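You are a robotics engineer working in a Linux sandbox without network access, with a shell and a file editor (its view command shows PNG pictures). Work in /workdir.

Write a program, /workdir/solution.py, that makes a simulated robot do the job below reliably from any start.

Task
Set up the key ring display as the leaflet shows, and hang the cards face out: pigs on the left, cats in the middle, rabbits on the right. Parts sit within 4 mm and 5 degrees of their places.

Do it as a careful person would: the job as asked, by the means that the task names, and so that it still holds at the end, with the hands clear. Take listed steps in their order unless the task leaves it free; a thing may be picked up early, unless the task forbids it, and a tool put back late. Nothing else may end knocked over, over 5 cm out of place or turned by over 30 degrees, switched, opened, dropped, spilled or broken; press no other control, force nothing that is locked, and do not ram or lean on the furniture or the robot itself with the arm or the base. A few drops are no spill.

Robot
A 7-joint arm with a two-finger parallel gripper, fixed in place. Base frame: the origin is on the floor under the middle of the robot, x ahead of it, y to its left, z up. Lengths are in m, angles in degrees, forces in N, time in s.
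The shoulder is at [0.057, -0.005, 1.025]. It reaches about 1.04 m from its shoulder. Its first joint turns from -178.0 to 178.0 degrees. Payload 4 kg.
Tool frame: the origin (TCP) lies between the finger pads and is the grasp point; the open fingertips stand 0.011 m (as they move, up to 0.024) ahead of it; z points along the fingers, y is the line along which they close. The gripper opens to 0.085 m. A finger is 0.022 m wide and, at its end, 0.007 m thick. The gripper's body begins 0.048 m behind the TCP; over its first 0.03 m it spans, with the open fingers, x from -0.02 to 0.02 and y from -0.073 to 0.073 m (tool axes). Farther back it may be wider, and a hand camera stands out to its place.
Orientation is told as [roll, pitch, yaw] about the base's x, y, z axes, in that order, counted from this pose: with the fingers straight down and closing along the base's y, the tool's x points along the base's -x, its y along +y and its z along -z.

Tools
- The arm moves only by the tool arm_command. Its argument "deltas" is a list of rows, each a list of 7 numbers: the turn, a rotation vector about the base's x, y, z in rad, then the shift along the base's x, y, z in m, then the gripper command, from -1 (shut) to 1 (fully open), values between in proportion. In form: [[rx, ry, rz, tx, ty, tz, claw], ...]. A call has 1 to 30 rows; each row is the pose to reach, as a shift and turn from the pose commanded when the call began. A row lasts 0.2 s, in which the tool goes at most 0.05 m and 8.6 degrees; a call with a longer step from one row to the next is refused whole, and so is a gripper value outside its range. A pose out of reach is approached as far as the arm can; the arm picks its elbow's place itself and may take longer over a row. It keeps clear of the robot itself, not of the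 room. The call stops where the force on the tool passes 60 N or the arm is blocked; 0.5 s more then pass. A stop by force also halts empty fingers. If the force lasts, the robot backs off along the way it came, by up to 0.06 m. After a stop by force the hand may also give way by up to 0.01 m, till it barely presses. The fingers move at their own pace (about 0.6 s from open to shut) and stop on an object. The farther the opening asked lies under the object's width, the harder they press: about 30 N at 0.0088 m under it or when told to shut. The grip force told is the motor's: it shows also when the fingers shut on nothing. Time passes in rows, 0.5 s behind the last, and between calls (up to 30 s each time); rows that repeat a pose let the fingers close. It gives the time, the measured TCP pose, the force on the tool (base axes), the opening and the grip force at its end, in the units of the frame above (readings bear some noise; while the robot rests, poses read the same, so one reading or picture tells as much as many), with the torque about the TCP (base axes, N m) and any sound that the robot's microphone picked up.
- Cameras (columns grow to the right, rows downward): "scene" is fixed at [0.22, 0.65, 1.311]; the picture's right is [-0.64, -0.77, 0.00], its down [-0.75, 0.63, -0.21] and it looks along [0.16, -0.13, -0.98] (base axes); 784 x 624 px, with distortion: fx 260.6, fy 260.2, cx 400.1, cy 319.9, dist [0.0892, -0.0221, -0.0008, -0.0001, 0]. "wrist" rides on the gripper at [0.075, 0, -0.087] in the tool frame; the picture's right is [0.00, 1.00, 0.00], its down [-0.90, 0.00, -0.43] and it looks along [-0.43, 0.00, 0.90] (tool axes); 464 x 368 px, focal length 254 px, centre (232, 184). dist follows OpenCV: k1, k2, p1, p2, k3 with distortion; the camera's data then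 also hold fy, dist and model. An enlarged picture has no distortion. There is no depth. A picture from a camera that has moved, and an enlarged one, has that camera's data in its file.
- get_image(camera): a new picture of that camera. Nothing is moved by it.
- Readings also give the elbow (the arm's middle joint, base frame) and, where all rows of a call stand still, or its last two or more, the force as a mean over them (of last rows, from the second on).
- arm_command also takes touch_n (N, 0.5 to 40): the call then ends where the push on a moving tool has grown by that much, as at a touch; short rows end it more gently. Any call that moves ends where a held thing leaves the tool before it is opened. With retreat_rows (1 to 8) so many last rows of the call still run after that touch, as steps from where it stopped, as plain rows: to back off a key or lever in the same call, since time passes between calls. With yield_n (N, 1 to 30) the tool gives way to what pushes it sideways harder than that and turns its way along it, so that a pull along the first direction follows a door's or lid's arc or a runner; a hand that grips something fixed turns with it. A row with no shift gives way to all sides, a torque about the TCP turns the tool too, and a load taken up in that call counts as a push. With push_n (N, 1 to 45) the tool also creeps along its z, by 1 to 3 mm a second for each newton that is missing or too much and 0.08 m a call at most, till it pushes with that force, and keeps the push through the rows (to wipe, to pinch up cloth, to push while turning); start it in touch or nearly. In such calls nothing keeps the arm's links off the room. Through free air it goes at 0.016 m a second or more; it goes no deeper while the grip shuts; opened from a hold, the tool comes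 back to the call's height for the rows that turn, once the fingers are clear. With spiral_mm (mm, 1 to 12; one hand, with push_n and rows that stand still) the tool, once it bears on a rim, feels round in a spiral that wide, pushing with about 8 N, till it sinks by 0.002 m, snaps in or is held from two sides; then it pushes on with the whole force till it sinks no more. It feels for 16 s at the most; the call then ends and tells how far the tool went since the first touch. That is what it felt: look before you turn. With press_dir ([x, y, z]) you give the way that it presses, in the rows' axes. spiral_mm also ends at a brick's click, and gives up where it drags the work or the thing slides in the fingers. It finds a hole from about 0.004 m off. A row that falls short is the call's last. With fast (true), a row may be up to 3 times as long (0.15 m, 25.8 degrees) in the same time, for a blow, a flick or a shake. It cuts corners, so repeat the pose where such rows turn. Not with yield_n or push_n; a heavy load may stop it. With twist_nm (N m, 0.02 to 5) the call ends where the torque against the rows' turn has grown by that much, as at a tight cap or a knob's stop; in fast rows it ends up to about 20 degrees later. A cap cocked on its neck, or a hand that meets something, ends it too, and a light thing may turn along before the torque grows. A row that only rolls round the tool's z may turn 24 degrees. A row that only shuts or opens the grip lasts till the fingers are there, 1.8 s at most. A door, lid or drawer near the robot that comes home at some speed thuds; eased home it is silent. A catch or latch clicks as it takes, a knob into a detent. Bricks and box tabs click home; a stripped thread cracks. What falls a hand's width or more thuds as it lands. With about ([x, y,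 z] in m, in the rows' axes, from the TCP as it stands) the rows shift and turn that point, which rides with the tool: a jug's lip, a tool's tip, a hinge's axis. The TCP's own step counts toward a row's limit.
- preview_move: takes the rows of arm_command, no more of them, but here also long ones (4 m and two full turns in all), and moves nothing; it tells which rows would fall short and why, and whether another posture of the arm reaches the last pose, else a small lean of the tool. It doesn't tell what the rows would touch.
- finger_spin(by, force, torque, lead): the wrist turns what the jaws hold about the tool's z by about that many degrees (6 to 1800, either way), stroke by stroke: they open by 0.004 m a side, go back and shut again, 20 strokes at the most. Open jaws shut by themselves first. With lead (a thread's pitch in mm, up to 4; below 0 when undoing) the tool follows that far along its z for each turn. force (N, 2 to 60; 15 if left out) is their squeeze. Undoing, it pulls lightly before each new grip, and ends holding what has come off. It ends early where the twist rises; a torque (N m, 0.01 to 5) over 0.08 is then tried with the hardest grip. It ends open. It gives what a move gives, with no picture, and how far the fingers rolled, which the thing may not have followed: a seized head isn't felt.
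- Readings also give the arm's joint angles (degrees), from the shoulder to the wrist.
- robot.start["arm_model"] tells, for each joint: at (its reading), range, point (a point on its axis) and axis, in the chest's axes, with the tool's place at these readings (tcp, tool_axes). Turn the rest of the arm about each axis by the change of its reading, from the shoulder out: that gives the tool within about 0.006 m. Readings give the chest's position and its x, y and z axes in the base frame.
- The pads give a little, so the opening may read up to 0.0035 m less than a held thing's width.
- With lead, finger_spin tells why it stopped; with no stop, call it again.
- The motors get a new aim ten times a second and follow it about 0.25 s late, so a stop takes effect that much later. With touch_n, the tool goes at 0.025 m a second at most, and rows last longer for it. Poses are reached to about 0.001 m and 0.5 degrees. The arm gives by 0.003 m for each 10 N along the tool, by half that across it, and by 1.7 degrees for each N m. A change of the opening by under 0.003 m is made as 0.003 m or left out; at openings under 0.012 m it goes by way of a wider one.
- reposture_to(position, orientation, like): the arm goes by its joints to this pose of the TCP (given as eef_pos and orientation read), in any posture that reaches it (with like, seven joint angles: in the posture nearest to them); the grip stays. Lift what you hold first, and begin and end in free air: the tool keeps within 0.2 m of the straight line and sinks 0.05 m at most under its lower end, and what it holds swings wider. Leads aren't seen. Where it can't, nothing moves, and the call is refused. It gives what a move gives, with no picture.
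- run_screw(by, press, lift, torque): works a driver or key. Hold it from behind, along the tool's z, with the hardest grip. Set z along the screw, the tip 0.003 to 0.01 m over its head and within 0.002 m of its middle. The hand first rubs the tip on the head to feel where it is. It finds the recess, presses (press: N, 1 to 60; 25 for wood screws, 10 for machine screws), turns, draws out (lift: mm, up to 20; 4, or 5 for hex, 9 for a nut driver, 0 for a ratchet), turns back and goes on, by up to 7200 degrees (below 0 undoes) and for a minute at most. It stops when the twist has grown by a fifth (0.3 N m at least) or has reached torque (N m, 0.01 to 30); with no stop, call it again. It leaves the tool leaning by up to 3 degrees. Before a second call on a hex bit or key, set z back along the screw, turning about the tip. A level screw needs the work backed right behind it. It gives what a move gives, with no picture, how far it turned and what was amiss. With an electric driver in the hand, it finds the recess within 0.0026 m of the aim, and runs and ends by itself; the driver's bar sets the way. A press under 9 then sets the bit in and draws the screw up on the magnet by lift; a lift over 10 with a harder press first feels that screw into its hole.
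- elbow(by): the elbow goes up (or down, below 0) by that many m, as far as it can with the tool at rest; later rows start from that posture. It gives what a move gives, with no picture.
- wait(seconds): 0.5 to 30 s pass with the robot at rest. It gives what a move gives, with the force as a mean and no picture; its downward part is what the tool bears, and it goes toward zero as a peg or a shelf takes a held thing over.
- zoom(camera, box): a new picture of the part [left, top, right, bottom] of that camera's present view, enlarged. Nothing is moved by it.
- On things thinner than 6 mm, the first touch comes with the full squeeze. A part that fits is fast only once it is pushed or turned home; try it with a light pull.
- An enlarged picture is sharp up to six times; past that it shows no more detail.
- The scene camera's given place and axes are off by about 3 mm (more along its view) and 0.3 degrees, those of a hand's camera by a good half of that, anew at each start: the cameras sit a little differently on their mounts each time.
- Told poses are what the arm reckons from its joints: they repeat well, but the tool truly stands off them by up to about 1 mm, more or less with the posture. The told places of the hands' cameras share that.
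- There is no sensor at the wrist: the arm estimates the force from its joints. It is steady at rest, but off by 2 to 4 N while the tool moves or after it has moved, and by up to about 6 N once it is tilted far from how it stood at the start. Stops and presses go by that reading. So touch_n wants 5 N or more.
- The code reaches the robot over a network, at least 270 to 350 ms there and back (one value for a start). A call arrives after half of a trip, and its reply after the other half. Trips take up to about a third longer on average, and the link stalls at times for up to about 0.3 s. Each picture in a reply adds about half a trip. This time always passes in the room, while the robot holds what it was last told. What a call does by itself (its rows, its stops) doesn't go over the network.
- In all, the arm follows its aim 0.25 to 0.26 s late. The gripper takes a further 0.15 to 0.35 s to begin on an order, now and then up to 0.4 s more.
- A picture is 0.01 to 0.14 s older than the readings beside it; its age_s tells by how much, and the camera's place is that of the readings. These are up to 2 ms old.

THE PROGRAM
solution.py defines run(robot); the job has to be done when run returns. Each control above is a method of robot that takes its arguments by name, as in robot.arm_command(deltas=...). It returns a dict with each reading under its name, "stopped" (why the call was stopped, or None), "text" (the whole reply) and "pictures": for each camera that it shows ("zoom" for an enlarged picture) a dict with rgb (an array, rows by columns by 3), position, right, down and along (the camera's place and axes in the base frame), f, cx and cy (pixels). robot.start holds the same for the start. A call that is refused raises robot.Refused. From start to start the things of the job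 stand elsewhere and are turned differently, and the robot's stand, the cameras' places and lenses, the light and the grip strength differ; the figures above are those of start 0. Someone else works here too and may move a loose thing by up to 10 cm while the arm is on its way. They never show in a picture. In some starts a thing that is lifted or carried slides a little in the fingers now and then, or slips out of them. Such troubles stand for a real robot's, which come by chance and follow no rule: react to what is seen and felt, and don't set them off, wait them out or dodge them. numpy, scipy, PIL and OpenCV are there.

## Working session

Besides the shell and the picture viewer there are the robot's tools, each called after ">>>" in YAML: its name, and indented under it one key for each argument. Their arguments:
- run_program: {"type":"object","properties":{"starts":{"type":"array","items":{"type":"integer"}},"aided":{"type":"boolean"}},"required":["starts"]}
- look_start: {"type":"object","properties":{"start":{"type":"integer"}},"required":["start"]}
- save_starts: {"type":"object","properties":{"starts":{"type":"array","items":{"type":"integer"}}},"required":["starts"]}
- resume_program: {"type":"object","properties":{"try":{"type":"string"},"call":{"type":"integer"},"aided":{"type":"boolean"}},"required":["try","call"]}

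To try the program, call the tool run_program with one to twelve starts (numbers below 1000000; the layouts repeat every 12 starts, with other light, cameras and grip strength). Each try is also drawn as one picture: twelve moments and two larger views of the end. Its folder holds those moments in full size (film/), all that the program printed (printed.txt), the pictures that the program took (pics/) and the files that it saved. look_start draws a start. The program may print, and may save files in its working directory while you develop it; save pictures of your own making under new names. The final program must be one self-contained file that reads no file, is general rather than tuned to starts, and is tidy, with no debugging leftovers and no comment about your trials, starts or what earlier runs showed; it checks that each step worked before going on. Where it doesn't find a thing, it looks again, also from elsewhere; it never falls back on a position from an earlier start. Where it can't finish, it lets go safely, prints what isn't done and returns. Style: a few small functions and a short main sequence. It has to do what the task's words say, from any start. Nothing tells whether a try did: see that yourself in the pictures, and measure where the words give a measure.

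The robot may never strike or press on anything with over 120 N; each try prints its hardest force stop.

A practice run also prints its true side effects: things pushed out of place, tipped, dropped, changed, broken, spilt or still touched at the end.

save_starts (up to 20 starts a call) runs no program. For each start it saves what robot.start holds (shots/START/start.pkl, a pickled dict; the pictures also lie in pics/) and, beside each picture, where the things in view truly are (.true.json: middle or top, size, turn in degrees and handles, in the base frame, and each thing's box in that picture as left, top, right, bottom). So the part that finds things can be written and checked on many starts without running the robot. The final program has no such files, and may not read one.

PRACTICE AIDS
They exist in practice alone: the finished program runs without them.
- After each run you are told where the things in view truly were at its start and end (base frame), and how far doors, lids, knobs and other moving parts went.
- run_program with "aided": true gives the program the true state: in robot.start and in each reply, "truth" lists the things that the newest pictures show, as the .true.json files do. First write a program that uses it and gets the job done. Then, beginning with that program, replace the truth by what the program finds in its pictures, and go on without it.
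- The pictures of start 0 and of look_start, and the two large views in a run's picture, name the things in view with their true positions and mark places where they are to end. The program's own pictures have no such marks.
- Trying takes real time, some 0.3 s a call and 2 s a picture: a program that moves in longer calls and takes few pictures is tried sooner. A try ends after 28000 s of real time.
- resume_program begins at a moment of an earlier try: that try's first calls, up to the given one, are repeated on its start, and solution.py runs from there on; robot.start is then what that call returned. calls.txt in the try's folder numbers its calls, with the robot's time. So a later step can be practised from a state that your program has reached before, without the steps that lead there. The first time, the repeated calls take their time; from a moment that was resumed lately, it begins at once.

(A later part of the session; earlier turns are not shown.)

>>> run_program:
  starts: [13,15,17,18,19,20,22,33]
  aided: true

```text
start 13: the program ran to its end; ended at 715 s after 315 calls; force stops 0; side effects: none; picture: runs/054_start13/film.png
truly, at the start (base frame, m): display plinth middle [0.483, 0.574, 0.764], turned -134.0 degrees; grooved post middle [0.074, 0.601, 0.764], turned 37.0 degrees; grooved post middle [0.121, 0.646, 0.764], turned 37.0 degrees; peg panel middle [0.257, 0.779, 0.797], turned -47.0 degrees; dark wooden peg middle [0.461, 0.281, 0.78], turned -47.0 degrees; pig key ring card middle [0.622, 0.402, 0.764], turned -47.0 degrees; dark wooden peg middle [0.499, 0.241, 0.78], turned -47.0 degrees; cat key ring card middle [0.695, 0.272, 0.792], turned -47.0 degrees; dark wooden peg middle [0.537, 0.201, 0.78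], turned -47.0 degrees; rabbit key ring card middle [0.585, 0.388, 0.792], turned -47.0 degrees; peg panel middle [0.217, 0.742, 0.797], turned -47.0 degrees; dark wooden peg middle [0.422, 0.244, 0.78], turned -47.0 degrees; pig key ring card middle [0.624, 0.192, 0.756], turned 48.0 degrees; dark wooden peg middle [0.46, 0.204, 0.78], turned -47.0 degrees; cat key ring card middle [0.554, 0.408, 0.779], turned 52.0 degrees; dark wooden peg middle [0.498, 0.164, 0.78], turned -47.0 degrees
truly, at the end (base frame, m): display plinth middle [0.365, 0.476, 0.764], turned -48.0 degrees; grooved post middle [0.3, 0.566, 0.866], turned -48.0 degrees; grooved post middle [0.067, 0.607, 0.764], turned 64.0 degrees; peg panel middle [0.257, 0.779, 0.797], turned -47.0 degrees; dark wooden peg middle [0.461, 0.281, 0.78], turned -47.0 degrees; pig key ring card middle [0.623, 0.403, 0.764], turned -47.0 degrees; dark wooden peg middle [0.499, 0.241, 0.78], turned -47.0 degrees; cat key ring card middle [0.695, 0.272, 0.792], turned -47.0 degrees; dark wooden peg middle [0.537, 0.201, 0.78], turned -47.0 degrees; rabbit key ring card middle [0.585, 0.388, 0.792], turned -47.0 degrees; peg panel middle [0.217, 0.742, 0.797], turned -47.0 degrees; dark wooden peg middle [0.422, 0.244, 0.78], turned -47.0 degrees; pig key ring card middle [0.624, 0.192, 0.756], turned 48.0 degrees; dark wooden peg middle [0.46, 0.204, 0.78], turned -47.0 degrees; cat key ring card middle [0.554, 0.408, 0.779], turned 53.0 degrees; dark wooden peg middle [0.498, 0.164, 0.78], turned -47.0 degrees
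Trouble: the post has been moved
Trouble: the arm found no way
Trouble: the arm found no way
Trouble: the arm found no way
Trouble: the arm found no way
Trouble: a thing slipped out of the fingers
halt troubles
calls 314 real 605 cpu 139 troubles 6

start 15: the program ran to its end; ended at 0 s after 0 calls; force stops 0; side effects: none; picture: runs/054_start15/film.png
truly, at the start (base frame, m): display plinth middle [0.225, 0.602, 0.764], turned -129.0 degrees; grooved post middle [-0.015, 0.682, 0.764], turned -155.0 degrees; grooved post middle [0.032, 0.726, 0.764], turned -155.0 degrees; peg panel middle [0.167, 0.86, 0.797], turned -47.0 degrees; dark wooden peg middle [0.373, 0.363, 0.78], turned -47.0 degrees; pig key ring card middle [0.551, 0.412, 0.792], turned -47.0 degrees; dark wooden peg middle [0.41, 0.323, 0.78], turned -47.0 degrees; cat key ring card middle [0.616, 0.309, 0.76], turned -149.0 degrees; dark wooden peg middle [0.448, 0.283, 0.78], turned -47.0 degrees; rabbit key ring card middle [0.496, 0.47, 0.792], turned -47.0 degrees; peg panel middle [0.127, 0.822, 0.797], turned -47.0 degrees; dark wooden peg middle [0.333, 0.326, 0.78], turned -47.0 degrees; pig key ring card middle [0.559, 0.203, 0.754], turned -57.0 degrees; dark wooden peg middle [0.371, 0.286, 0.78], turned -47.0 degrees; cat key ring card middle [0.451, 0.401, 0.761], turned 144.0 degrees; dark wooden peg middle [0.409, 0.246, 0.78], turned -47.0 degrees
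truly, at the end (base frame, m): display plinth middle [0.225, 0.602, 0.764], turned -129.0 degrees; grooved post middle [-0.015, 0.682, 0.764], turned -155.0 degrees; grooved post middle [0.032, 0.726, 0.764], turned -155.0 degrees; peg panel middle [0.167, 0.86, 0.797], turned -47.0 degrees; dark wooden peg middle [0.373, 0.363, 0.78], turned -47.0 degrees; pig key ring card middle [0.551, 0.412, 0.792], turned -47.0 degrees; dark wooden peg middle [0.41, 0.323, 0.78], turned -47.0 degrees; cat key ring card middle [0.616, 0.309, 0.76], turned -149.0 degrees; dark wooden peg middle [0.448, 0.283, 0.78], turned -47.0 degrees; rabbit key ring card middle [0.496, 0.47, 0.792], turned -47.0 degrees; peg panel middle [0.127, 0.822, 0.797], turned -47.0 degrees; dark wooden peg middle [0.333, 0.326, 0.78], turned -47.0 degrees; pig key ring card middle [0.559, 0.203, 0.754], turned -57.0 degrees; dark wooden peg middle [0.371, 0.286, 0.78], turned -47.0 degrees; cat key ring card middle [0.451, 0.401, 0.761], turned 144.0 degrees; dark wooden peg middle [0.409, 0.246, 0.78], turned -47.0 degrees
in __init__
    self.bench = Bench(board_frame(arm.robot.start["pictures"]["scene"]))
                       ~~~~~~~~~~~^^^^^^^^^^^^^^^^^^^^^^^^^^^^^^^^^^^^^^
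  File "solution.py", line 1150, in board_frame
    raise Trouble("the kit is not to be seen")
<run_path>.Trouble: the kit is not to be seen

calls 0 real 1 cpu 1 troubles 0

start 17: the program ran to its end; ended at 2673 s after 1250 calls; force stops 0; side effects: none; picture: runs/054_start17/film.png
truly, at the start (base frame, m): display plinth middle [0.286, 0.607, 0.764], turned -52.0 degrees; grooved post middle [-0.094, 0.618, 0.764], turned 43.0 degrees; grooved post middle [-0.048, 0.665, 0.764], turned 43.0 degrees; peg panel middle [0.081, 0.804, 0.797], turned -44.0 degrees; dark wooden peg middle [0.308, 0.316, 0.78], turned -44.0 degrees; pig key ring card middle [0.528, 0.421, 0.756], turned 28.0 degrees; dark wooden peg middle [0.348, 0.278, 0.78], turned -44.0 degrees; cat key ring card middle [0.549, 0.351, 0.761], turned -44.0 degrees; dark wooden peg middle [0.387, 0.24, 0.78], turned -44.0 degrees; rabbit key ring card middle [0.427, 0.428, 0.792], turned -44.0 degrees; peg panel middle [0.043, 0.765, 0.797], turned -44.0 degrees; dark wooden peg middle [0.27, 0.277, 0.78], turned -44.0 degrees; pig key ring card middle [0.596, 0.229, 0.744], turned 73.0 degrees; dark wooden peg middle [0.31, 0.239, 0.78], turned -44.0 degrees; cat key ring card middle [0.378, 0.378, 0.792], turned -44.0 degrees; dark wooden peg middle [0.35, 0.201, 0.78], turned -44.0 degrees
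truly, at the end (base frame, m): display plinth middle [0.262, 0.568, 0.764], turned -45.0 degrees; grooved post middle [0.192, 0.655, 0.866], turned -45.0 degrees; grooved post middle [0.349, 0.499, 0.866], turned 135.0 degrees; peg panel middle [0.271, 0.577, 0.905], turned -45.0 degrees; dark wooden peg middle [0.299, 0.518, 0.934], turned -40.0 degrees; pig key ring card middle [0.01, 1.138, 0.744], turned -161.0 degrees; dark wooden peg middle [0.211, 0.603, 0.849], turned -47.0 degrees; cat key ring card middle [0.55, 0.354, 0.76], turned -45.0 degrees; dark wooden peg middle [0.256, 0.562, 0.935], turned -35.0 degrees; rabbit key ring card middle [0.292, 0.508, 0.821], turned -46.0 degrees; peg panel middle [0.272, 0.576, 0.821], turned -45.0 degrees; dark wooden peg middle [0.212, 0.605, 0.934], turned -44.0 degrees; pig key ring card middle [0.204, 0.596, 0.82], turned -44.0 degrees; dark wooden peg middle [0.3, 0.515, 0.849], turned -36.0 degrees; cat key ring card middle [0.25, 0.553, 0.821], turned -43.0 degrees; dark wooden peg middle [0.256, 0.559, 0.849], turned -41.0 degrees
Trouble: a thing slipped out of the fingers
Trouble: a thing slipped out of the fingers
Trouble: a pink card is not to be seen
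Trouble: a pink card is not to be seen
Trouble: a pink card is not to be seen
Trouble: a pink card is not to be seen
halt troubles
calls 1244 real 2407 cpu 771 troubles 6

start 18: the program ran to its end; ended at 2366 s after 1230 calls; force stops 0; side effects: none; picture: runs/054_start18/film.png
truly, at the start (base frame, m): display plinth middle [0.303, 0.579, 0.764], turned -142.0 degrees; grooved post middle [-0.006, 0.63, 0.764], turned 41.0 degrees; grooved post middle [0.042, 0.674, 0.764], turned 41.0 degrees; peg panel middle [0.181, 0.803, 0.797], turned -48.0 degrees; dark wooden peg middle [0.373, 0.301, 0.78], turned -48.0 degrees; pig key ring card middle [0.61, 0.384, 0.756], turned 54.0 degrees; dark wooden peg middle [0.41, 0.26, 0.78], turned -48.0 degrees; cat key ring card middle [0.647, 0.373, 0.748], turned -137.0 degrees; dark wooden peg middle [0.447, 0.219, 0.78], turned -48.0 degrees; rabbit key ring card middle [0.521, 0.473, 0.756], turned 53.0 degrees; peg panel middle [0.14, 0.767, 0.797], turned -48.0 degrees; dark wooden peg middle [0.333, 0.265, 0.78], turned -48.0 degrees; pig key ring card middle [0.555, 0.238, 0.792], turned -48.0 degrees; dark wooden peg middle [0.37, 0.224, 0.78], turned -48.0 degrees; cat key ring card middle [0.448, 0.357, 0.792], turned -48.0 degrees; dark wooden peg middle [0.406, 0.183, 0.78], turned -48.0 degrees
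truly, at the end (base frame, m): display plinth middle [0.32, 0.533, 0.764], turned -50.0 degrees; grooved post middle [0.258, 0.625, 0.866], turned -50.0 degrees; grooved post middle [0.401, 0.457, 0.866], turned 130.0 degrees; peg panel middle [0.329, 0.542, 0.905], turned -50.0 degrees; dark wooden peg middle [0.354, 0.481, 0.85], turned -46.0 degrees; pig key ring card middle [0.267, 0.571, 0.905], turned -55.0 degrees; dark wooden peg middle [0.352, 0.481, 0.933], turned -44.0 degrees; cat key ring card middle [0.304, 0.52, 0.905], turned -50.0 degrees; dark wooden peg middle [0.312, 0.527, 0.933], turned 39.0 degrees; rabbit key ring card middle [0.342, 0.471, 0.822], turned -60.0 degrees; peg panel middle [0.33, 0.542, 0.821], turned -50.0 degrees; dark wooden peg middle [0.313, 0.527, 0.85], turned -41.0 degrees; pig key ring card middle [0.265, 0.569, 0.82], turned -51.0 degrees; dark wooden peg middle [0.272, 0.575, 0.933], turned -42.0 degrees; cat key ring card middle [0.305, 0.521, 0.821], turned -57.0 degrees; dark wooden peg middle [0.271, 0.574, 0.849], turned -51.0 degrees
Trouble: the plinth is not where it was thought to be
Trouble: there is no place for the yellow card as it is held
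The display is set up.
calls 1228 real 2074 cpu 452 troubles 2

start 19: the program ran to its end; ended at 1567 s after 754 calls; force stops 0; side effects: none; picture: runs/054_start19/film.png
truly, at the start (base frame, m): display plinth middle [0.218, 0.622, 0.764], turned 50.0 degrees; grooved post middle [-0.046, 0.648, 0.764], turned 49.0 degrees; grooved post middle [0.0, 0.694, 0.764], turned 49.0 degrees; peg panel middle [0.132, 0.832, 0.797], turned -45.0 degrees; dark wooden peg middle [0.35, 0.34, 0.78], turned -45.0 degrees; pig key ring card middle [0.565, 0.523, 0.744], turned 129.0 degrees; dark wooden peg middle [0.389, 0.301, 0.78], turned -45.0 degrees; cat key ring card middle [0.66, 0.358, 0.756], turned 21.0 degrees; dark wooden peg middle [0.428, 0.262, 0.78], turned -45.0 degrees; rabbit key ring card middle [0.471, 0.45, 0.792], turned -45.0 degrees; peg panel middle [0.093, 0.793, 0.797], turned -45.0 degrees; dark wooden peg middle [0.312, 0.302, 0.78], turned -45.0 degrees; pig key ring card middle [0.478, 0.261, 0.76], turned -66.0 degrees; dark wooden peg middle [0.351, 0.263, 0.78], turned -45.0 degrees; cat key ring card middle [0.338, 0.417, 0.756], turned 93.0 degrees; dark wooden peg middle [0.39, 0.224, 0.78], turned -45.0 degrees
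truly, at the end (base frame, m): display plinth middle [0.278, 0.56, 0.764], turned -44.0 degrees; grooved post middle [0.208, 0.645, 0.866], turned -44.0 degrees; grooved post middle [0.366, 0.492, 0.866], turned 136.0 degrees; peg panel middle [0.13, 0.455, 0.766], turned -42.0 degrees; dark wooden peg middle [0.35, 0.34, 0.78], turned -45.0 degrees; pig key ring card middle [0.565, 0.523, 0.744], turned 129.0 degrees; dark wooden peg middle [0.389, 0.301, 0.78], turned -45.0 degrees; cat key ring card middle [0.661, 0.359, 0.755], turned 24.0 degrees; dark wooden peg middle [0.428, 0.262, 0.78], turned -45.0 degrees; rabbit key ring card middle [0.01, 0.622, 0.756], turned 45.0 degrees; peg panel middle [0.054, 0.446, 0.749], turned -44.0 degrees; dark wooden peg middle [0.312, 0.302, 0.78], turned -45.0 degrees; pig key ring card middle [0.179, 0.442, 0.772], turned 105.0 degrees; dark wooden peg middle [0.351, 0.263, 0.78], turned -45.0 degrees; cat key ring card middle [0.261, 0.369, 0.756], turned 134.0 degrees; dark wooden peg middle [0.39, 0.224, 0.78], turned -45.0 degrees
Trouble: the panel did not go in
Trouble: a thing slipped out of the fingers
Trouble: the panel did not go in
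Trouble: the pink card did not go in
Trouble: the panel can't be reached
Trouble: the panel can't be reached
halt troubles
calls 753 real 1474 cpu 292 troubles 6

start 20: the program ran to its end; ended at 2431 s after 1240 calls; force stops 0; side effects: none; picture: runs/054_start20/film.png
truly, at the start (base frame, m): display plinth middle [0.226, 0.388, 0.764], turned -135.0 degrees; grooved post middle [-0.028, 0.565, 0.764], turned -127.0 degrees; grooved post middle [0.019, 0.61, 0.764], turned -127.0 degrees; peg panel middle [0.153, 0.744, 0.797], turned -46.0 degrees; dark wooden peg middle [0.361, 0.247, 0.78], turned -46.0 degrees; pig key ring card middle [0.657, 0.308, 0.746], turned 124.0 degrees; dark wooden peg middle [0.399, 0.207, 0.78], turned -46.0 degrees; cat key ring card middle [0.686, 0.247, 0.755], turned 20.0 degrees; dark wooden peg middle [0.437, 0.167, 0.78], turned -46.0 degrees; rabbit key ring card middle [0.508, 0.374, 0.761], turned -75.0 degrees; peg panel middle [0.114, 0.706, 0.797], turned -46.0 degrees; dark wooden peg middle [0.322, 0.21, 0.78], turned -46.0 degrees; pig key ring card middle [0.595, 0.132, 0.753], turned 135.0 degrees; dark wooden peg middle [0.36, 0.17, 0.78], turned -46.0 degrees; cat key ring card middle [0.417, 0.307, 0.761], turned 154.0 degrees; dark wooden peg middle [0.398, 0.13, 0.78], turned -46.0 degrees
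truly, at the end (base frame, m): display plinth middle [0.329, 0.503, 0.764], turned -48.0 degrees; grooved post middle [0.264, 0.593, 0.866], turned -47.0 degrees; grooved post middle [0.413, 0.43, 0.866], turned 132.0 degrees; peg panel middle [0.339, 0.512, 0.905], turned -48.0 degrees; dark wooden peg middle [0.323, 0.497, 0.933], turned -44.0 degrees; pig key ring card middle [0.273, 0.536, 0.905], turned -54.0 degrees; dark wooden peg middle [0.281, 0.543, 0.933], turned -41.0 degrees; cat key ring card middle [0.315, 0.489, 0.905], turned -47.0 degrees; dark wooden peg middle [0.365, 0.451, 0.934], turned -39.0 degrees; rabbit key ring card middle [0.357, 0.444, 0.905], turned -47.0 degrees; peg panel middle [0.338, 0.513, 0.821], turned -48.0 degrees; dark wooden peg middle [0.322, 0.497, 0.85], turned -37.0 degrees; pig key ring card middle [0.274, 0.538, 0.821], turned -50.0 degrees; dark wooden peg middle [0.281, 0.544, 0.85], turned -46.0 degrees; cat key ring card middle [0.314, 0.491, 0.821], turned -54.0 degrees; dark wooden peg middle [0.363, 0.451, 0.849], turned 39.0 degrees
Trouble: the pink card can't be reached
The display is set up.
calls 1234 real 1985 cpu 361 troubles 1

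start 22: the program ran to its end; ended at 2071 s after 1048 calls; force stops 0; side effects: none; picture: runs/054_start22/film.png
truly, at the start (base frame, m): display plinth middle [0.35, 0.441, 0.764], turned 23.0 degrees; grooved post middle [0.067, 0.573, 0.764], turned -114.0 degrees; grooved post middle [0.114, 0.618, 0.764], turned -114.0 degrees; peg panel middle [0.249, 0.752, 0.797], turned -46.0 degrees; dark wooden peg middle [0.455, 0.255, 0.78], turned -46.0 degrees; pig key ring card middle [0.634, 0.304, 0.792], turned -46.0 degrees; dark wooden peg middle [0.493, 0.215, 0.78], turned -46.0 degrees; cat key ring card middle [0.689, 0.246, 0.792], turned -46.0 degrees; dark wooden peg middle [0.531, 0.175, 0.78], turned -46.0 degrees; rabbit key ring card middle [0.639, 0.45, 0.744], turned 134.0 degrees; peg panel middle [0.209, 0.714, 0.797], turned -46.0 degrees; dark wooden peg middle [0.416, 0.218, 0.78], turned -46.0 degrees; pig key ring card middle [0.594, 0.193, 0.756], turned -136.0 degrees; dark wooden peg middle [0.454, 0.178, 0.78], turned -46.0 degrees; cat key ring card middle [0.471, 0.344, 0.756], turned 164.0 degrees; dark wooden peg middle [0.492, 0.138, 0.78], turned -46.0 degrees
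truly, at the end (base frame, m): display plinth middle [0.372, 0.461, 0.764], turned -46.0 degrees; grooved post middle [0.305, 0.549, 0.866], turned -46.0 degrees; grooved post middle [0.458, 0.39, 0.866], turned 134.0 degrees; peg panel middle [0.382, 0.469, 0.905], turned -46.0 degrees; pig key ring card middle [0.315, 0.49, 0.821], turned -46.0 degrees; dark wooden peg middle [0.323, 0.5, 0.935], turned -21.0 degrees; cat key ring card middle [0.357, 0.445, 0.821], turned -46.0 degrees; dark wooden peg middle [0.498, 0.169, 0.773], turned 51.0 degrees; rabbit key ring card middle [0.639, 0.45, 0.744], turned 134.0 degrees; peg panel middle [0.382, 0.469, 0.821], turned -46.0 degrees; dark wooden peg middle [0.323, 0.498, 0.849], turned -40.0 degrees; pig key ring card middle [0.594, 0.193, 0.756], turned -136.0 degrees; dark wooden peg middle [0.366, 0.453, 0.849], turned 43.0 degrees; cat key ring card middle [0.333, 0.287, 0.756], turned 44.0 degrees; dark wooden peg middle [0.366, 0.455, 0.934], turned 44.0 degrees; green header sign middle [0.381, 0.469, 0.973], turned -46.0 degrees
Trouble: a thing slipped out of the fingers
Trouble: the peg can't be reached
Trouble: the peg can't be reached
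Trouble: the peg can't be reached
Trouble: the peg can't be reached
Trouble: the peg can't be reached
halt troubles
calls 1047 real 1793 cpu 367 troubles 6

start 33: the program ran to its end; ended at 2978 s after 1371 calls; force stops 0; side effects: none; picture: runs/054_start33/film.png
truly, at the start (base frame, m): display plinth middle [0.262, 0.524, 0.764], turned -161.0 degrees; grooved post middle [-0.046, 0.659, 0.764], turned -48.0 degrees; grooved post middle [0.001, 0.705, 0.764], turned -48.0 degrees; peg panel middle [0.133, 0.841, 0.797], turned -45.0 degrees; dark wooden peg middle [0.349, 0.348, 0.78], turned -45.0 degrees; pig key ring card middle [0.618, 0.462, 0.744], turned 114.0 degrees; dark wooden peg middle [0.388, 0.309, 0.78], turned -45.0 degrees; cat key ring card middle [0.583, 0.344, 0.792], turned -45.0 degrees; dark wooden peg middle [0.426, 0.27, 0.78], turned -45.0 degrees; rabbit key ring card middle [0.476, 0.54, 0.756], turned 62.0 degrees; peg panel middle [0.094, 0.803, 0.797], turned -45.0 degrees; dark wooden peg middle [0.311, 0.31, 0.78], turned -45.0 degrees; pig key ring card middle [0.533, 0.295, 0.792], turned -45.0 degrees; dark wooden peg middle [0.349, 0.271, 0.78], turned -45.0 degrees; cat key ring card middle [0.421, 0.409, 0.792], turned -45.0 degrees; dark wooden peg middle [0.388, 0.232, 0.78], turned -45.0 degrees
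truly, at the end (base frame, m): display plinth middle [0.273, 0.563, 0.764], turned -46.0 degrees; grooved post middle [0.206, 0.651, 0.866], turned -46.0 degrees; grooved post middle [0.358, 0.492, 0.866], turned 134.0 degrees; peg panel middle [0.283, 0.572, 0.905], turned -46.0 degrees; dark wooden peg middle [0.224, 0.602, 0.934], turned -46.0 degrees; pig key ring card middle [0.216, 0.594, 0.905], turned -45.0 degrees; dark wooden peg middle [0.268, 0.557, 0.934], turned -32.0 degrees; cat key ring card middle [0.213, 0.509, 0.763], turned -28.0 degrees; dark wooden peg middle [0.31, 0.513, 0.934], turned -37.0 degrees; rabbit key ring card middle [0.476, 0.54, 0.756], turned 62.0 degrees; peg panel middle [0.282, 0.572, 0.821], turned -46.0 degrees; dark wooden peg middle [0.308, 0.511, 0.849], turned -45.0 degrees; pig key ring card middle [0.186, 0.568, 0.778], turned -40.0 degrees; dark wooden peg middle [0.223, 0.601, 0.802], turned -20.0 degrees; cat key ring card middle [0.421, 0.409, 0.792], turned -45.0 degrees; dark wooden peg middle [0.268, 0.557, 0.85], turned -44.0 degrees
Trouble: the plinth is hidden
Trouble: the arm fell short of a pose
Trouble: a peg is not in its hole
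Trouble: a peg is not to be seen
Trouble: a peg is not to be seen
Trouble: a peg is not to be seen
halt troubles
calls 1365 real 2440 cpu 631 troubles 6
```

```bash
cd /workdir; wc -l src/*; ls runs | tail -20; tail -5 tmp/mon.txt
```

```text
   166 src/a_geometry.py
    92 src/b_kinematics.py
   183 src/c_motion.py
   107 src/d_shapes.py
   133 src/e_kit.py
   292 src/f_vision.py
   141 src/g_bench.py
   113 src/h_camera.py
   276 src/i_plan.py
   288 src/j_look.py
   265 src/k_handle.py
   110 src/l_job.py
  2166 total
048_start5
049_start5
050_start5
051_start5
052_start4
052_start5
053_start0
053_start11
053_start2
053_start4
053_start5
053_start7
054_start13
054_start15
054_start17
054_start18
054_start19
054_start20
054_start22
054_start33
 01:31:33 up  7:43,  0 users,  load average: 1.14, 1.02, 1.31
  RSS %CPU COMMAND
23436  0.3 python3.13
15180  0.2 process_api
 5152  0.0 bash
```

```bash
cd /workdir
cat src/i_plan.py
```

```text
# ---------------------------------------------------------------- places

@dataclass(eq=False)
class Place:
    """A pose for a part: the way out of it, how deep the part is in, the mouths (holder, point) it goes into, and how
    it sags once let go. As drawn, it is told in the axes of its base, and a holder is the place of an earlier part."""
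    kind: Kind
    pose: np.ndarray
    out: np.ndarray = field(default_factory=Z.copy)
    depth: float = 0.0
    mouths: list = field(default_factory=list)
    base: Kind = PLINTH
    drawn: "Place" = None
    risk: float = 0.0
    sag: np.ndarray = field(default_factory=EYE.copy)

    @property
    def rest(self):
        return self.pose @ self.sag

    def points(self):
        return np.array([origin(holder.pose @ shift(point)) for holder, point in self.mouths])

    def way(self, *gaps):
        """Poses of the part when it is out of the mouth by these gaps."""
        return shift((self.depth + np.array(gaps))[:, None] * self.out) @ self.pose

    def turned_like(self, T):
        """Of the poses that are the same as this one, the nearest to T."""
        poses = self.pose @ self.kind.same
        return poses[apart(poses, T)[1].argmin()]

    def has(self, thing, roughly=False):
        distance, angle = (8 * MM, 15) if roughly or self.kind in CARDS else (5 * MM, 9)
        off, askew = apart(self.rest @ self.kind.same, thing.pose)
        return thing.kind is self.kind and ((off < distance) & (askew < angle + 7.5 * (len(self.kind.same) > 1))).any()


def sagging(out=0.0, aside=0.0):
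    """How a peg lies in its hole: the lower the more mm it is out, and so many degrees aside."""
    return at(y=-0.4, z=-13) @ turn(X, 6 + 1.5 * out) @ turn(Y, aside) @ at(z=13 + out)


def leaflet_steps():
    """The parts' places on the plinth in the leaflet's order; a mouth names the step that set its holder."""
    steps = [Place(PLINTH, EYE)]
    posts = [Place(POST, at(s * 110, 12.5, 102) @ turn(Z, 90 + 90 * s), Z, 24 * MM, [(steps[0], (s * 110, 12.5, 15))])
             for s in (-1, 1)]
    grooves = [(post, (s * 103, 12.5, 213)) for s, post in zip((-1, 1), posts)]
    panels = [Place(PANEL, at(0, 12.5, foot + 42), Z, (213 - foot) * MM, grooves) for foot in (15, 99)]
    steps += [*posts, *panels, Place(HEADER, at(0, 12.5, 209), Z, 30 * MM, grooves)]
    steps += [Place(FINIAL, at(s * 114.5, 12.5, 225.8), Z, 8.2 * MM, [(post, (s * 114.5, 12.5, 213))])
              for s, post in zip((-1, 1), posts)]
    for panel, height in zip(panels, (85, 169)):
        holes = at(np.array(COLUMNS), 5, height) @ turn(X, 78)
        pegs = [Place(PEG, hole @ at(z=13), hole[:3, 2], 12 * MM, [(panel, origin(hole) / MM)], sag=sagging()) for hole in holes]
        tips = [peg.rest @ at(z=25) @ turn(X, -4.7) for peg in pegs]
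        steps += pegs + [Place(kind, shift(origin(tip @ at(z=-19))) @ turn(X, 3) @ at(z=-26.3), tip[:3, 2], 20.8 * MM,
                               [(peg, origin(tip) / MM)], sag=at(z=-1)) for kind, peg, tip in zip(CARDS, pegs, tips)]
    return steps


def slots(kind):
    """The places for a kind of part in its holder."""
    holder, poses, depth = SLOTS[kind]
    top = origin(holder.shape.boxes[0])[2] * 2
    return [Place(kind, T, Z, depth * MM, [(Place(holder, EYE), (origin(T) * [1, 1, 0] + top * Z) / MM)], holder, risk=0.3)
            for T in poses]


SPOTS = products(at(x=np.arange(-400, 401, 25)), at(y=np.arange(-130, 131, 26)))
STEPS = leaflet_steps()
STORES = [place for kind in SLOTS for place in slots(kind)]


def located(bench, drawn):
    """A drawn place as its base now stands, moved to where its mouths have been seen."""
    base = level(bench.one(drawn.base).pose)
    place = replace(drawn, pose=base @ drawn.pose, out=base[:3, :3] @ drawn.out, mouths=[], drawn=drawn)
    holders = [bench.placed.get(earlier) if earlier.mouths else bench.one(earlier.kind) for earlier, _ in drawn.mouths]
    if holders and None not in holders:
        points = np.array([point for _, point in drawn.mouths]) * MM
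        place.mouths = [(holder, origin(inv(earlier.rest) @ shift(point)))
                        for holder, (earlier, _), point in zip(holders, drawn.mouths, points)]
        seen, points = place.points(), apply(base, points)
        twist = turn(Z, heading(seen[-1] - seen[0]) - heading(points[-1] - points[0]))
        place.pose = shift(seen.mean(0)) @ twist @ shift(-points.mean(0)) @ place.pose
    return place


def places_for(bench, kind, drawn):
    return [located(bench, place) for place in drawn if place.kind is kind and bench.all(place.base)]


def place_of(bench, thing):
    """Where a thing is, and how it comes out of there."""
    for place in places_for(bench, thing.kind, STEPS[1:] + STORES):
        sunk = (origin(thing.pose) - origin(place.pose)) @ place.out
        if -0.01 < sunk < place.depth and any(Place(thing.kind, shift(sunk * place.out) @ place.pose @ T).has(thing, True)
                                              for T in thing.kind.alike):
            upright = thing.pose[:3, 2] * np.sign(thing.pose[2, 2])
            return Place(thing.kind, thing.pose, upright if place.out[2] > 0.9 else place.out, place.depth - sunk, place.mouths)
    return Place(thing.kind, thing.pose)


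def topples(kind, T):
    """Whether a thing that is let go on the board at this pose falls over: a card that leans back sinks onto its back."""
    return kind in CARDS and -0.9 < T[2, 1] < -0.2


def landing(kind, T, share=1.0):
    """Where a thing that is let go on the board comes to lie, or is after that share of its way there."""
    if not topples(kind, T):
        return T
    foot = T @ at(z=-38 * np.sign(T[2, 2]))
    return nudged(foot, share * step_between(foot, facing(np.cross(Z, T[:3, 0]), T[:3, 0], origin(foot)))) @ inv(foot) @ T


def rests(bench, thing, shunned=NO_BOXES):
    """Free places where a thing can be put down for a while: in its holder, or on the board."""
    kind, others = thing.kind, np.concatenate([bench.boxes(thing), shunned])
    places = [place for place in places_for(bench, kind, STORES * (kind not in CARDS))
              if clearance(place.pose @ kind.shape.boxes[None],
                           np.concatenate([bench.boxes(thing, place.mouths[0][0]), shunned]))[0] > 4 * MM]
    spots = bench.frame @ SPOTS
    for (lie, risk), yaw in itertools.product(RESTING[kind], range(0, 360, 90 if len(kind.same) == 1 else 360)):
        lie = shift(-Z * lowest(kind.shape, lie)) @ turn(Z, yaw) @ lie
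        bodies = (spots @ landing(kind, lie))[:, None] @ kind.shape.boxes
        on_board = within(bench.frame @ box(870, 320, 2000), apply(bodies[:, 0], CORNERS)).all(1)
        room = clearance(bodies, others, 0.06) * on_board
        worth = room - 0.1 * np.abs(norm((origin(spots) - SHOULDER)[:, :2], axis=1) - 0.5) + (room > 0.012)
        places += [Place(kind, spots[k] @ lie, risk=risk) for k in [worth.argmax()] if room[k] > 0.012]
    return places


# ---------------------------------------------------------------- grips

PLAY = 7 * MM
REGRIP = 1.0


@dataclass(eq=False)
class Grip:
    """A tool pose in a part's axes, the part's width between the fingers, and how poor a hold that is."""
    pose: np.ndarray
    width: float
    flaw: float


def grips(kind, width, closing, pinches, bite, flaw=0.0, lever=0.0, step=15, past=None):
    """Grips across a part from all round the closing axis, with the fingertips bite mm past each pinch point, or
    with their leading corner past mm behind the part's xz plane. A pinch far off the middle is poorer by lever."""
    across = facing(np.roll(closing, 1), np.roll(closing, 2)) @ HALF_TURNS[[0] if len(kind.same) > 1 else [0, 3]]
    found = []
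    for pinch, way in itertools.product(pinches, products(turn(closing, np.arange(0.0, 360, step)), across)):
        T = at(*pinch) @ way @ shift(Z * (bite * MM - fingertip(width * MM)))
        if past is not None:
            T = at(y=np.sign(way[1, 2] + 1e-6) * (past - 11 * abs(way[1, 0]))) @ T
        found.append(T)
    room = clearance(np.array(found)[:, None] @ hand_boxes(width * MM)[4:], kind.shape.boxes)
    return [Grip(T, width * MM, flaw + lever * norm(origin(T @ shift(Z * 0.012)))) for T, free in zip(found, room) if free > 0]


def along(axis, values, base=(0, 0, 0)):
    return [np.array(base) + axis * value for value in values]


def card_grips(kind):
    return (grips(kind, 46, X, along(Z, (-22, -8, 6, 20)), 0, 0.8, 5, past=1.4)
            + grips(kind, 46, X, along(Z, (-22, -8, 6, 20)), 0, 0.3, 5, past=4.5)
            + grips(kind, 46, X, along(Z, (-20, -5, 10, 22)), 0, 0.0, 5, past=8)
            + grips(kind, 76, Z, along(X, (-8, 8)), 0, 2.0, past=1.4) + grips(kind, 76, Z, along(X, (-8, 8)), 0, 1.5, past=5)
            + grips(kind, 2.3, Y, along(X, (-12, 0, 12), 28 * Z), 4, 1.0, step=30))


GRIPS = {
    POST: (grips(POST, 30, Y, along(Z, (-90, -45, 0, 25, 50, 75, 95)), 8, 0, 12)
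           + grips(POST, 30, X, along(Z, (-90, 0, 50, 95)), 8, 1, 12)),
    PANEL: grips(PANEL, 15, Y, along(X, range(-60, 61, 15), 28 * Z), 6, 0, 12, step=10),
    HEADER: (grips(HEADER, 15, Y, [(x, 0, z) for x in range(-75, 76, 25) for z in (-12, 12)], 6, 0, 12)
             + grips(HEADER, 52, Z, along(X, range(-90, 91, 30)), 0, 0.5, 12, past=6)
             + grips(HEADER, 52, Z, along(X, range(-60, 61, 30)), 0, 1.5, 12, past=2.5)),
    FINIAL: grips(FINIAL, 21.2, Y, [(0, 0, 0)], 6) + grips(FINIAL, 21.2, Y, [(0, 0, 3)], 6.5, 0.4),
    PEG: grips(PEG, 8, Y, along(Z, [17]), 1) + grips(PEG, 8, Y, along(Z, (0, 13)), 4, 3),
    **{kind: card_grips(kind) for kind in CARDS}}
# How a part may be put down on the board, and how risky that is.
RESTING = {POST: [(turn(Y, -90), 0), (EYE, 0.3)], PANEL: [(EYE, 1)], FINIAL: [(EYE, 3)], PEG: [],
           HEADER: [(EYE, 0.3), (turn(Y, 90), 1), (turn(Y, -90), 1)],
           **{kind: list(zip(turn(X, np.array([104, -90, -18, -162])), (0.5, 0, 0.3, 0.5))) for kind in CARDS}}


@dataclass
class Handling:
    """How many mm under its width a thing is gripped and past its seat it is pressed, by how many mm the empty hand
    draws back and the thing is lifted out, and how far a look may correct its pose in the fingers (degrees about, and
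    mm along: the way across the line of sight, the fingers' closing line, and the line of sight)."""
    squeeze: float = 9
    press: float = 3
    back: float = 70
    lift: float = 40
    doubt: tuple = (0.3, 0.4, 0.3, 1, 0.4, 1)


HANDLING = {PLINTH: Handling(), POST: Handling(), PANEL: Handling(), HEADER: Handling(),
            FINIAL: Handling(6, 2.5, doubt=(0.1, 0.05, 0.1, 0.8, 0.3, 0.15)), PEG: Handling(doubt=(0.3, 0.4, 0.3, 0.8, 0.3, 0.15)),
            **{kind: Handling(5, 0.3, 45, 26, (3, 0.4, 3, 1, 0.4, 1)) for kind in CARDS}}


def hand_way(place, tools):
    """For tool poses at a place: those with the empty hand drawn back, and those with the part lifted out."""
    handling = HANDLING[place.kind]
    back = tools[:, None] @ at(z=-handling.back * np.array([0, 0.2, 0.5, 1]))
    return back, place.way(0.01, handling.lift * MM) @ inv(place.pose) @ tools[:, None]


def grip_costs(bench, camera, thing, place, choices, placing):
    """For each grip: the cost of using it at a place (inf: not possible) and the tool pose that does it best.
    At the end of the reach a board may be taken with a lean of the hand, which it follows as the fingers close."""
    leans = np.array([0.0, -8, 8] if place.kind in (PANEL, HEADER) and not placing else [0.0])
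    leaning = at(z=10) @ turn(X, leans) @ at(z=-10)
    tools = np.concatenate([products(place.pose, place.kind.same, grip.pose, leaning) for grip in choices])
    widths, cost = np.repeat([[grip.width, grip.flaw / 2] for grip in choices], len(tools) // len(choices), 0).T
    cost += np.resize((10 if place.mouths else 2) * (leans != 0), len(cost))
    wrists = origin(tools) - HAND * tools[:, :3, 2]
    cost[(norm(wrists - SHOULDER, axis=1) > 0.731) | (tools[:, 2, 2] > 0.1)] = np.inf
    sunk = min(clearance(place.pose @ place.kind.shape.boxes[None], bench.ground())[0], 0)
    ground, others = np.concatenate([shift(Z * sunk) @ bench.ground(), bench.frame @ WALLS, STAND]), bench.boxes(thing)
    fall = landing(place.kind, place.pose, np.linspace([0], [1], 7)) if placing and topples(place.kind, place.pose) else NO_BOXES
    around = np.concatenate([others, products(fall, place.kind.shape.boxes)])
    for width in np.unique(widths):
        these = np.flatnonzero((widths == width) & np.isfinite(cost))
        back, lifted = hand_way(place, tools[these])
        for poses, opening, boxes, least in ((back[:, :1], width, ground, -1.2 * MM), (back, width + PLAY, around, 0.8 * MM),
                                             (lifted, width, others, 2 * MM), (back[:, :1], width + PLAY, ground, -1.2 * MM)):
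            left = np.isfinite(cost[these])
            bodies = poses[left][:, :, None] @ hand_boxes(opening)
            room = clearance(bodies.reshape(-1, poses.shape[1] * bodies.shape[2], 4, 4), boxes, 6 * MM)
            cost[these[left]] += np.where(room < least, np.inf, (6 * MM - room) * (80 if boxes is ground else 150))
    these = np.flatnonzero(np.isfinite(cost))
    if len(these):
        ends = np.concatenate([way[:, [-1, 0]] for way in hand_way(place, tools[these])], 1)
        cost[these] += efforts(ends, np.concatenate([ground, others]))[1].min(1)
    if placing and place.mouths:
        screens = bench.boxes(thing, part="screens")
        for k in np.flatnonzero(np.isfinite(cost)):
            cost[k] += blindness(camera, place, tools[k], widths[k], screens)
    cost, tools = cost.reshape(len(choices), -1), tools.reshape(len(choices), -1, 4, 4)
    return cost.min(1), tools[np.arange(len(choices)), cost.argmin(1)]


def blindness(camera, place, tool, width, screens):
    """How poorly the camera will see the mouths of a place, and the end of the part that goes in."""
    mouths = place.points()
    lifted = place.way(0.015)[0] @ inv(place.pose) @ tool
    eye, ends = origin(lifted @ camera.lens), mouths + 0.015 * place.out
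    slant = np.degrees(np.arccos(unit(eye - mouths) @ place.out))
    outside = (np.abs(camera.pixels(lifted, mouths) - camera.size / 2) > camera.size / 2 - 15).any(1)
    covered = hidden(eye, ends, lifted @ hand_screens(width)) | hidden(eye, mouths + 2 * MM * place.out, screens)
    return (2 * outside + covered + 0.04 * np.maximum(np.abs(slant - 45) - 15, 0)).mean()


def stages(bench, camera, thing, goals, between):
    """The cost of going on from each place (the goals first), and of going on with each grip."""
    def costs_at(place):
        return grip_costs(bench, camera, thing, place, GRIPS[thing.kind], True)[0]

    arriving = np.array([costs_at(place) for place in goals + between])
    leaving = np.array([costs_at(Place(thing.kind, landing(thing.kind, place.pose))) if topples(thing.kind, place.pose) else costs
                        for place, costs in zip(goals + between, arriving)])
    risks = np.array([place.risk for place in goals + between])
    further = risks + np.repeat([0, np.inf], [len(goals), len(between)])
    for _ in range(3):
        onward = (arriving + further[:, None]).min(0)
        further[len(goals):] = (risks + REGRIP + (leaving + onward).min(1))[len(goals):]
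    return further, (arriving + further[:, None]).min(0)
```

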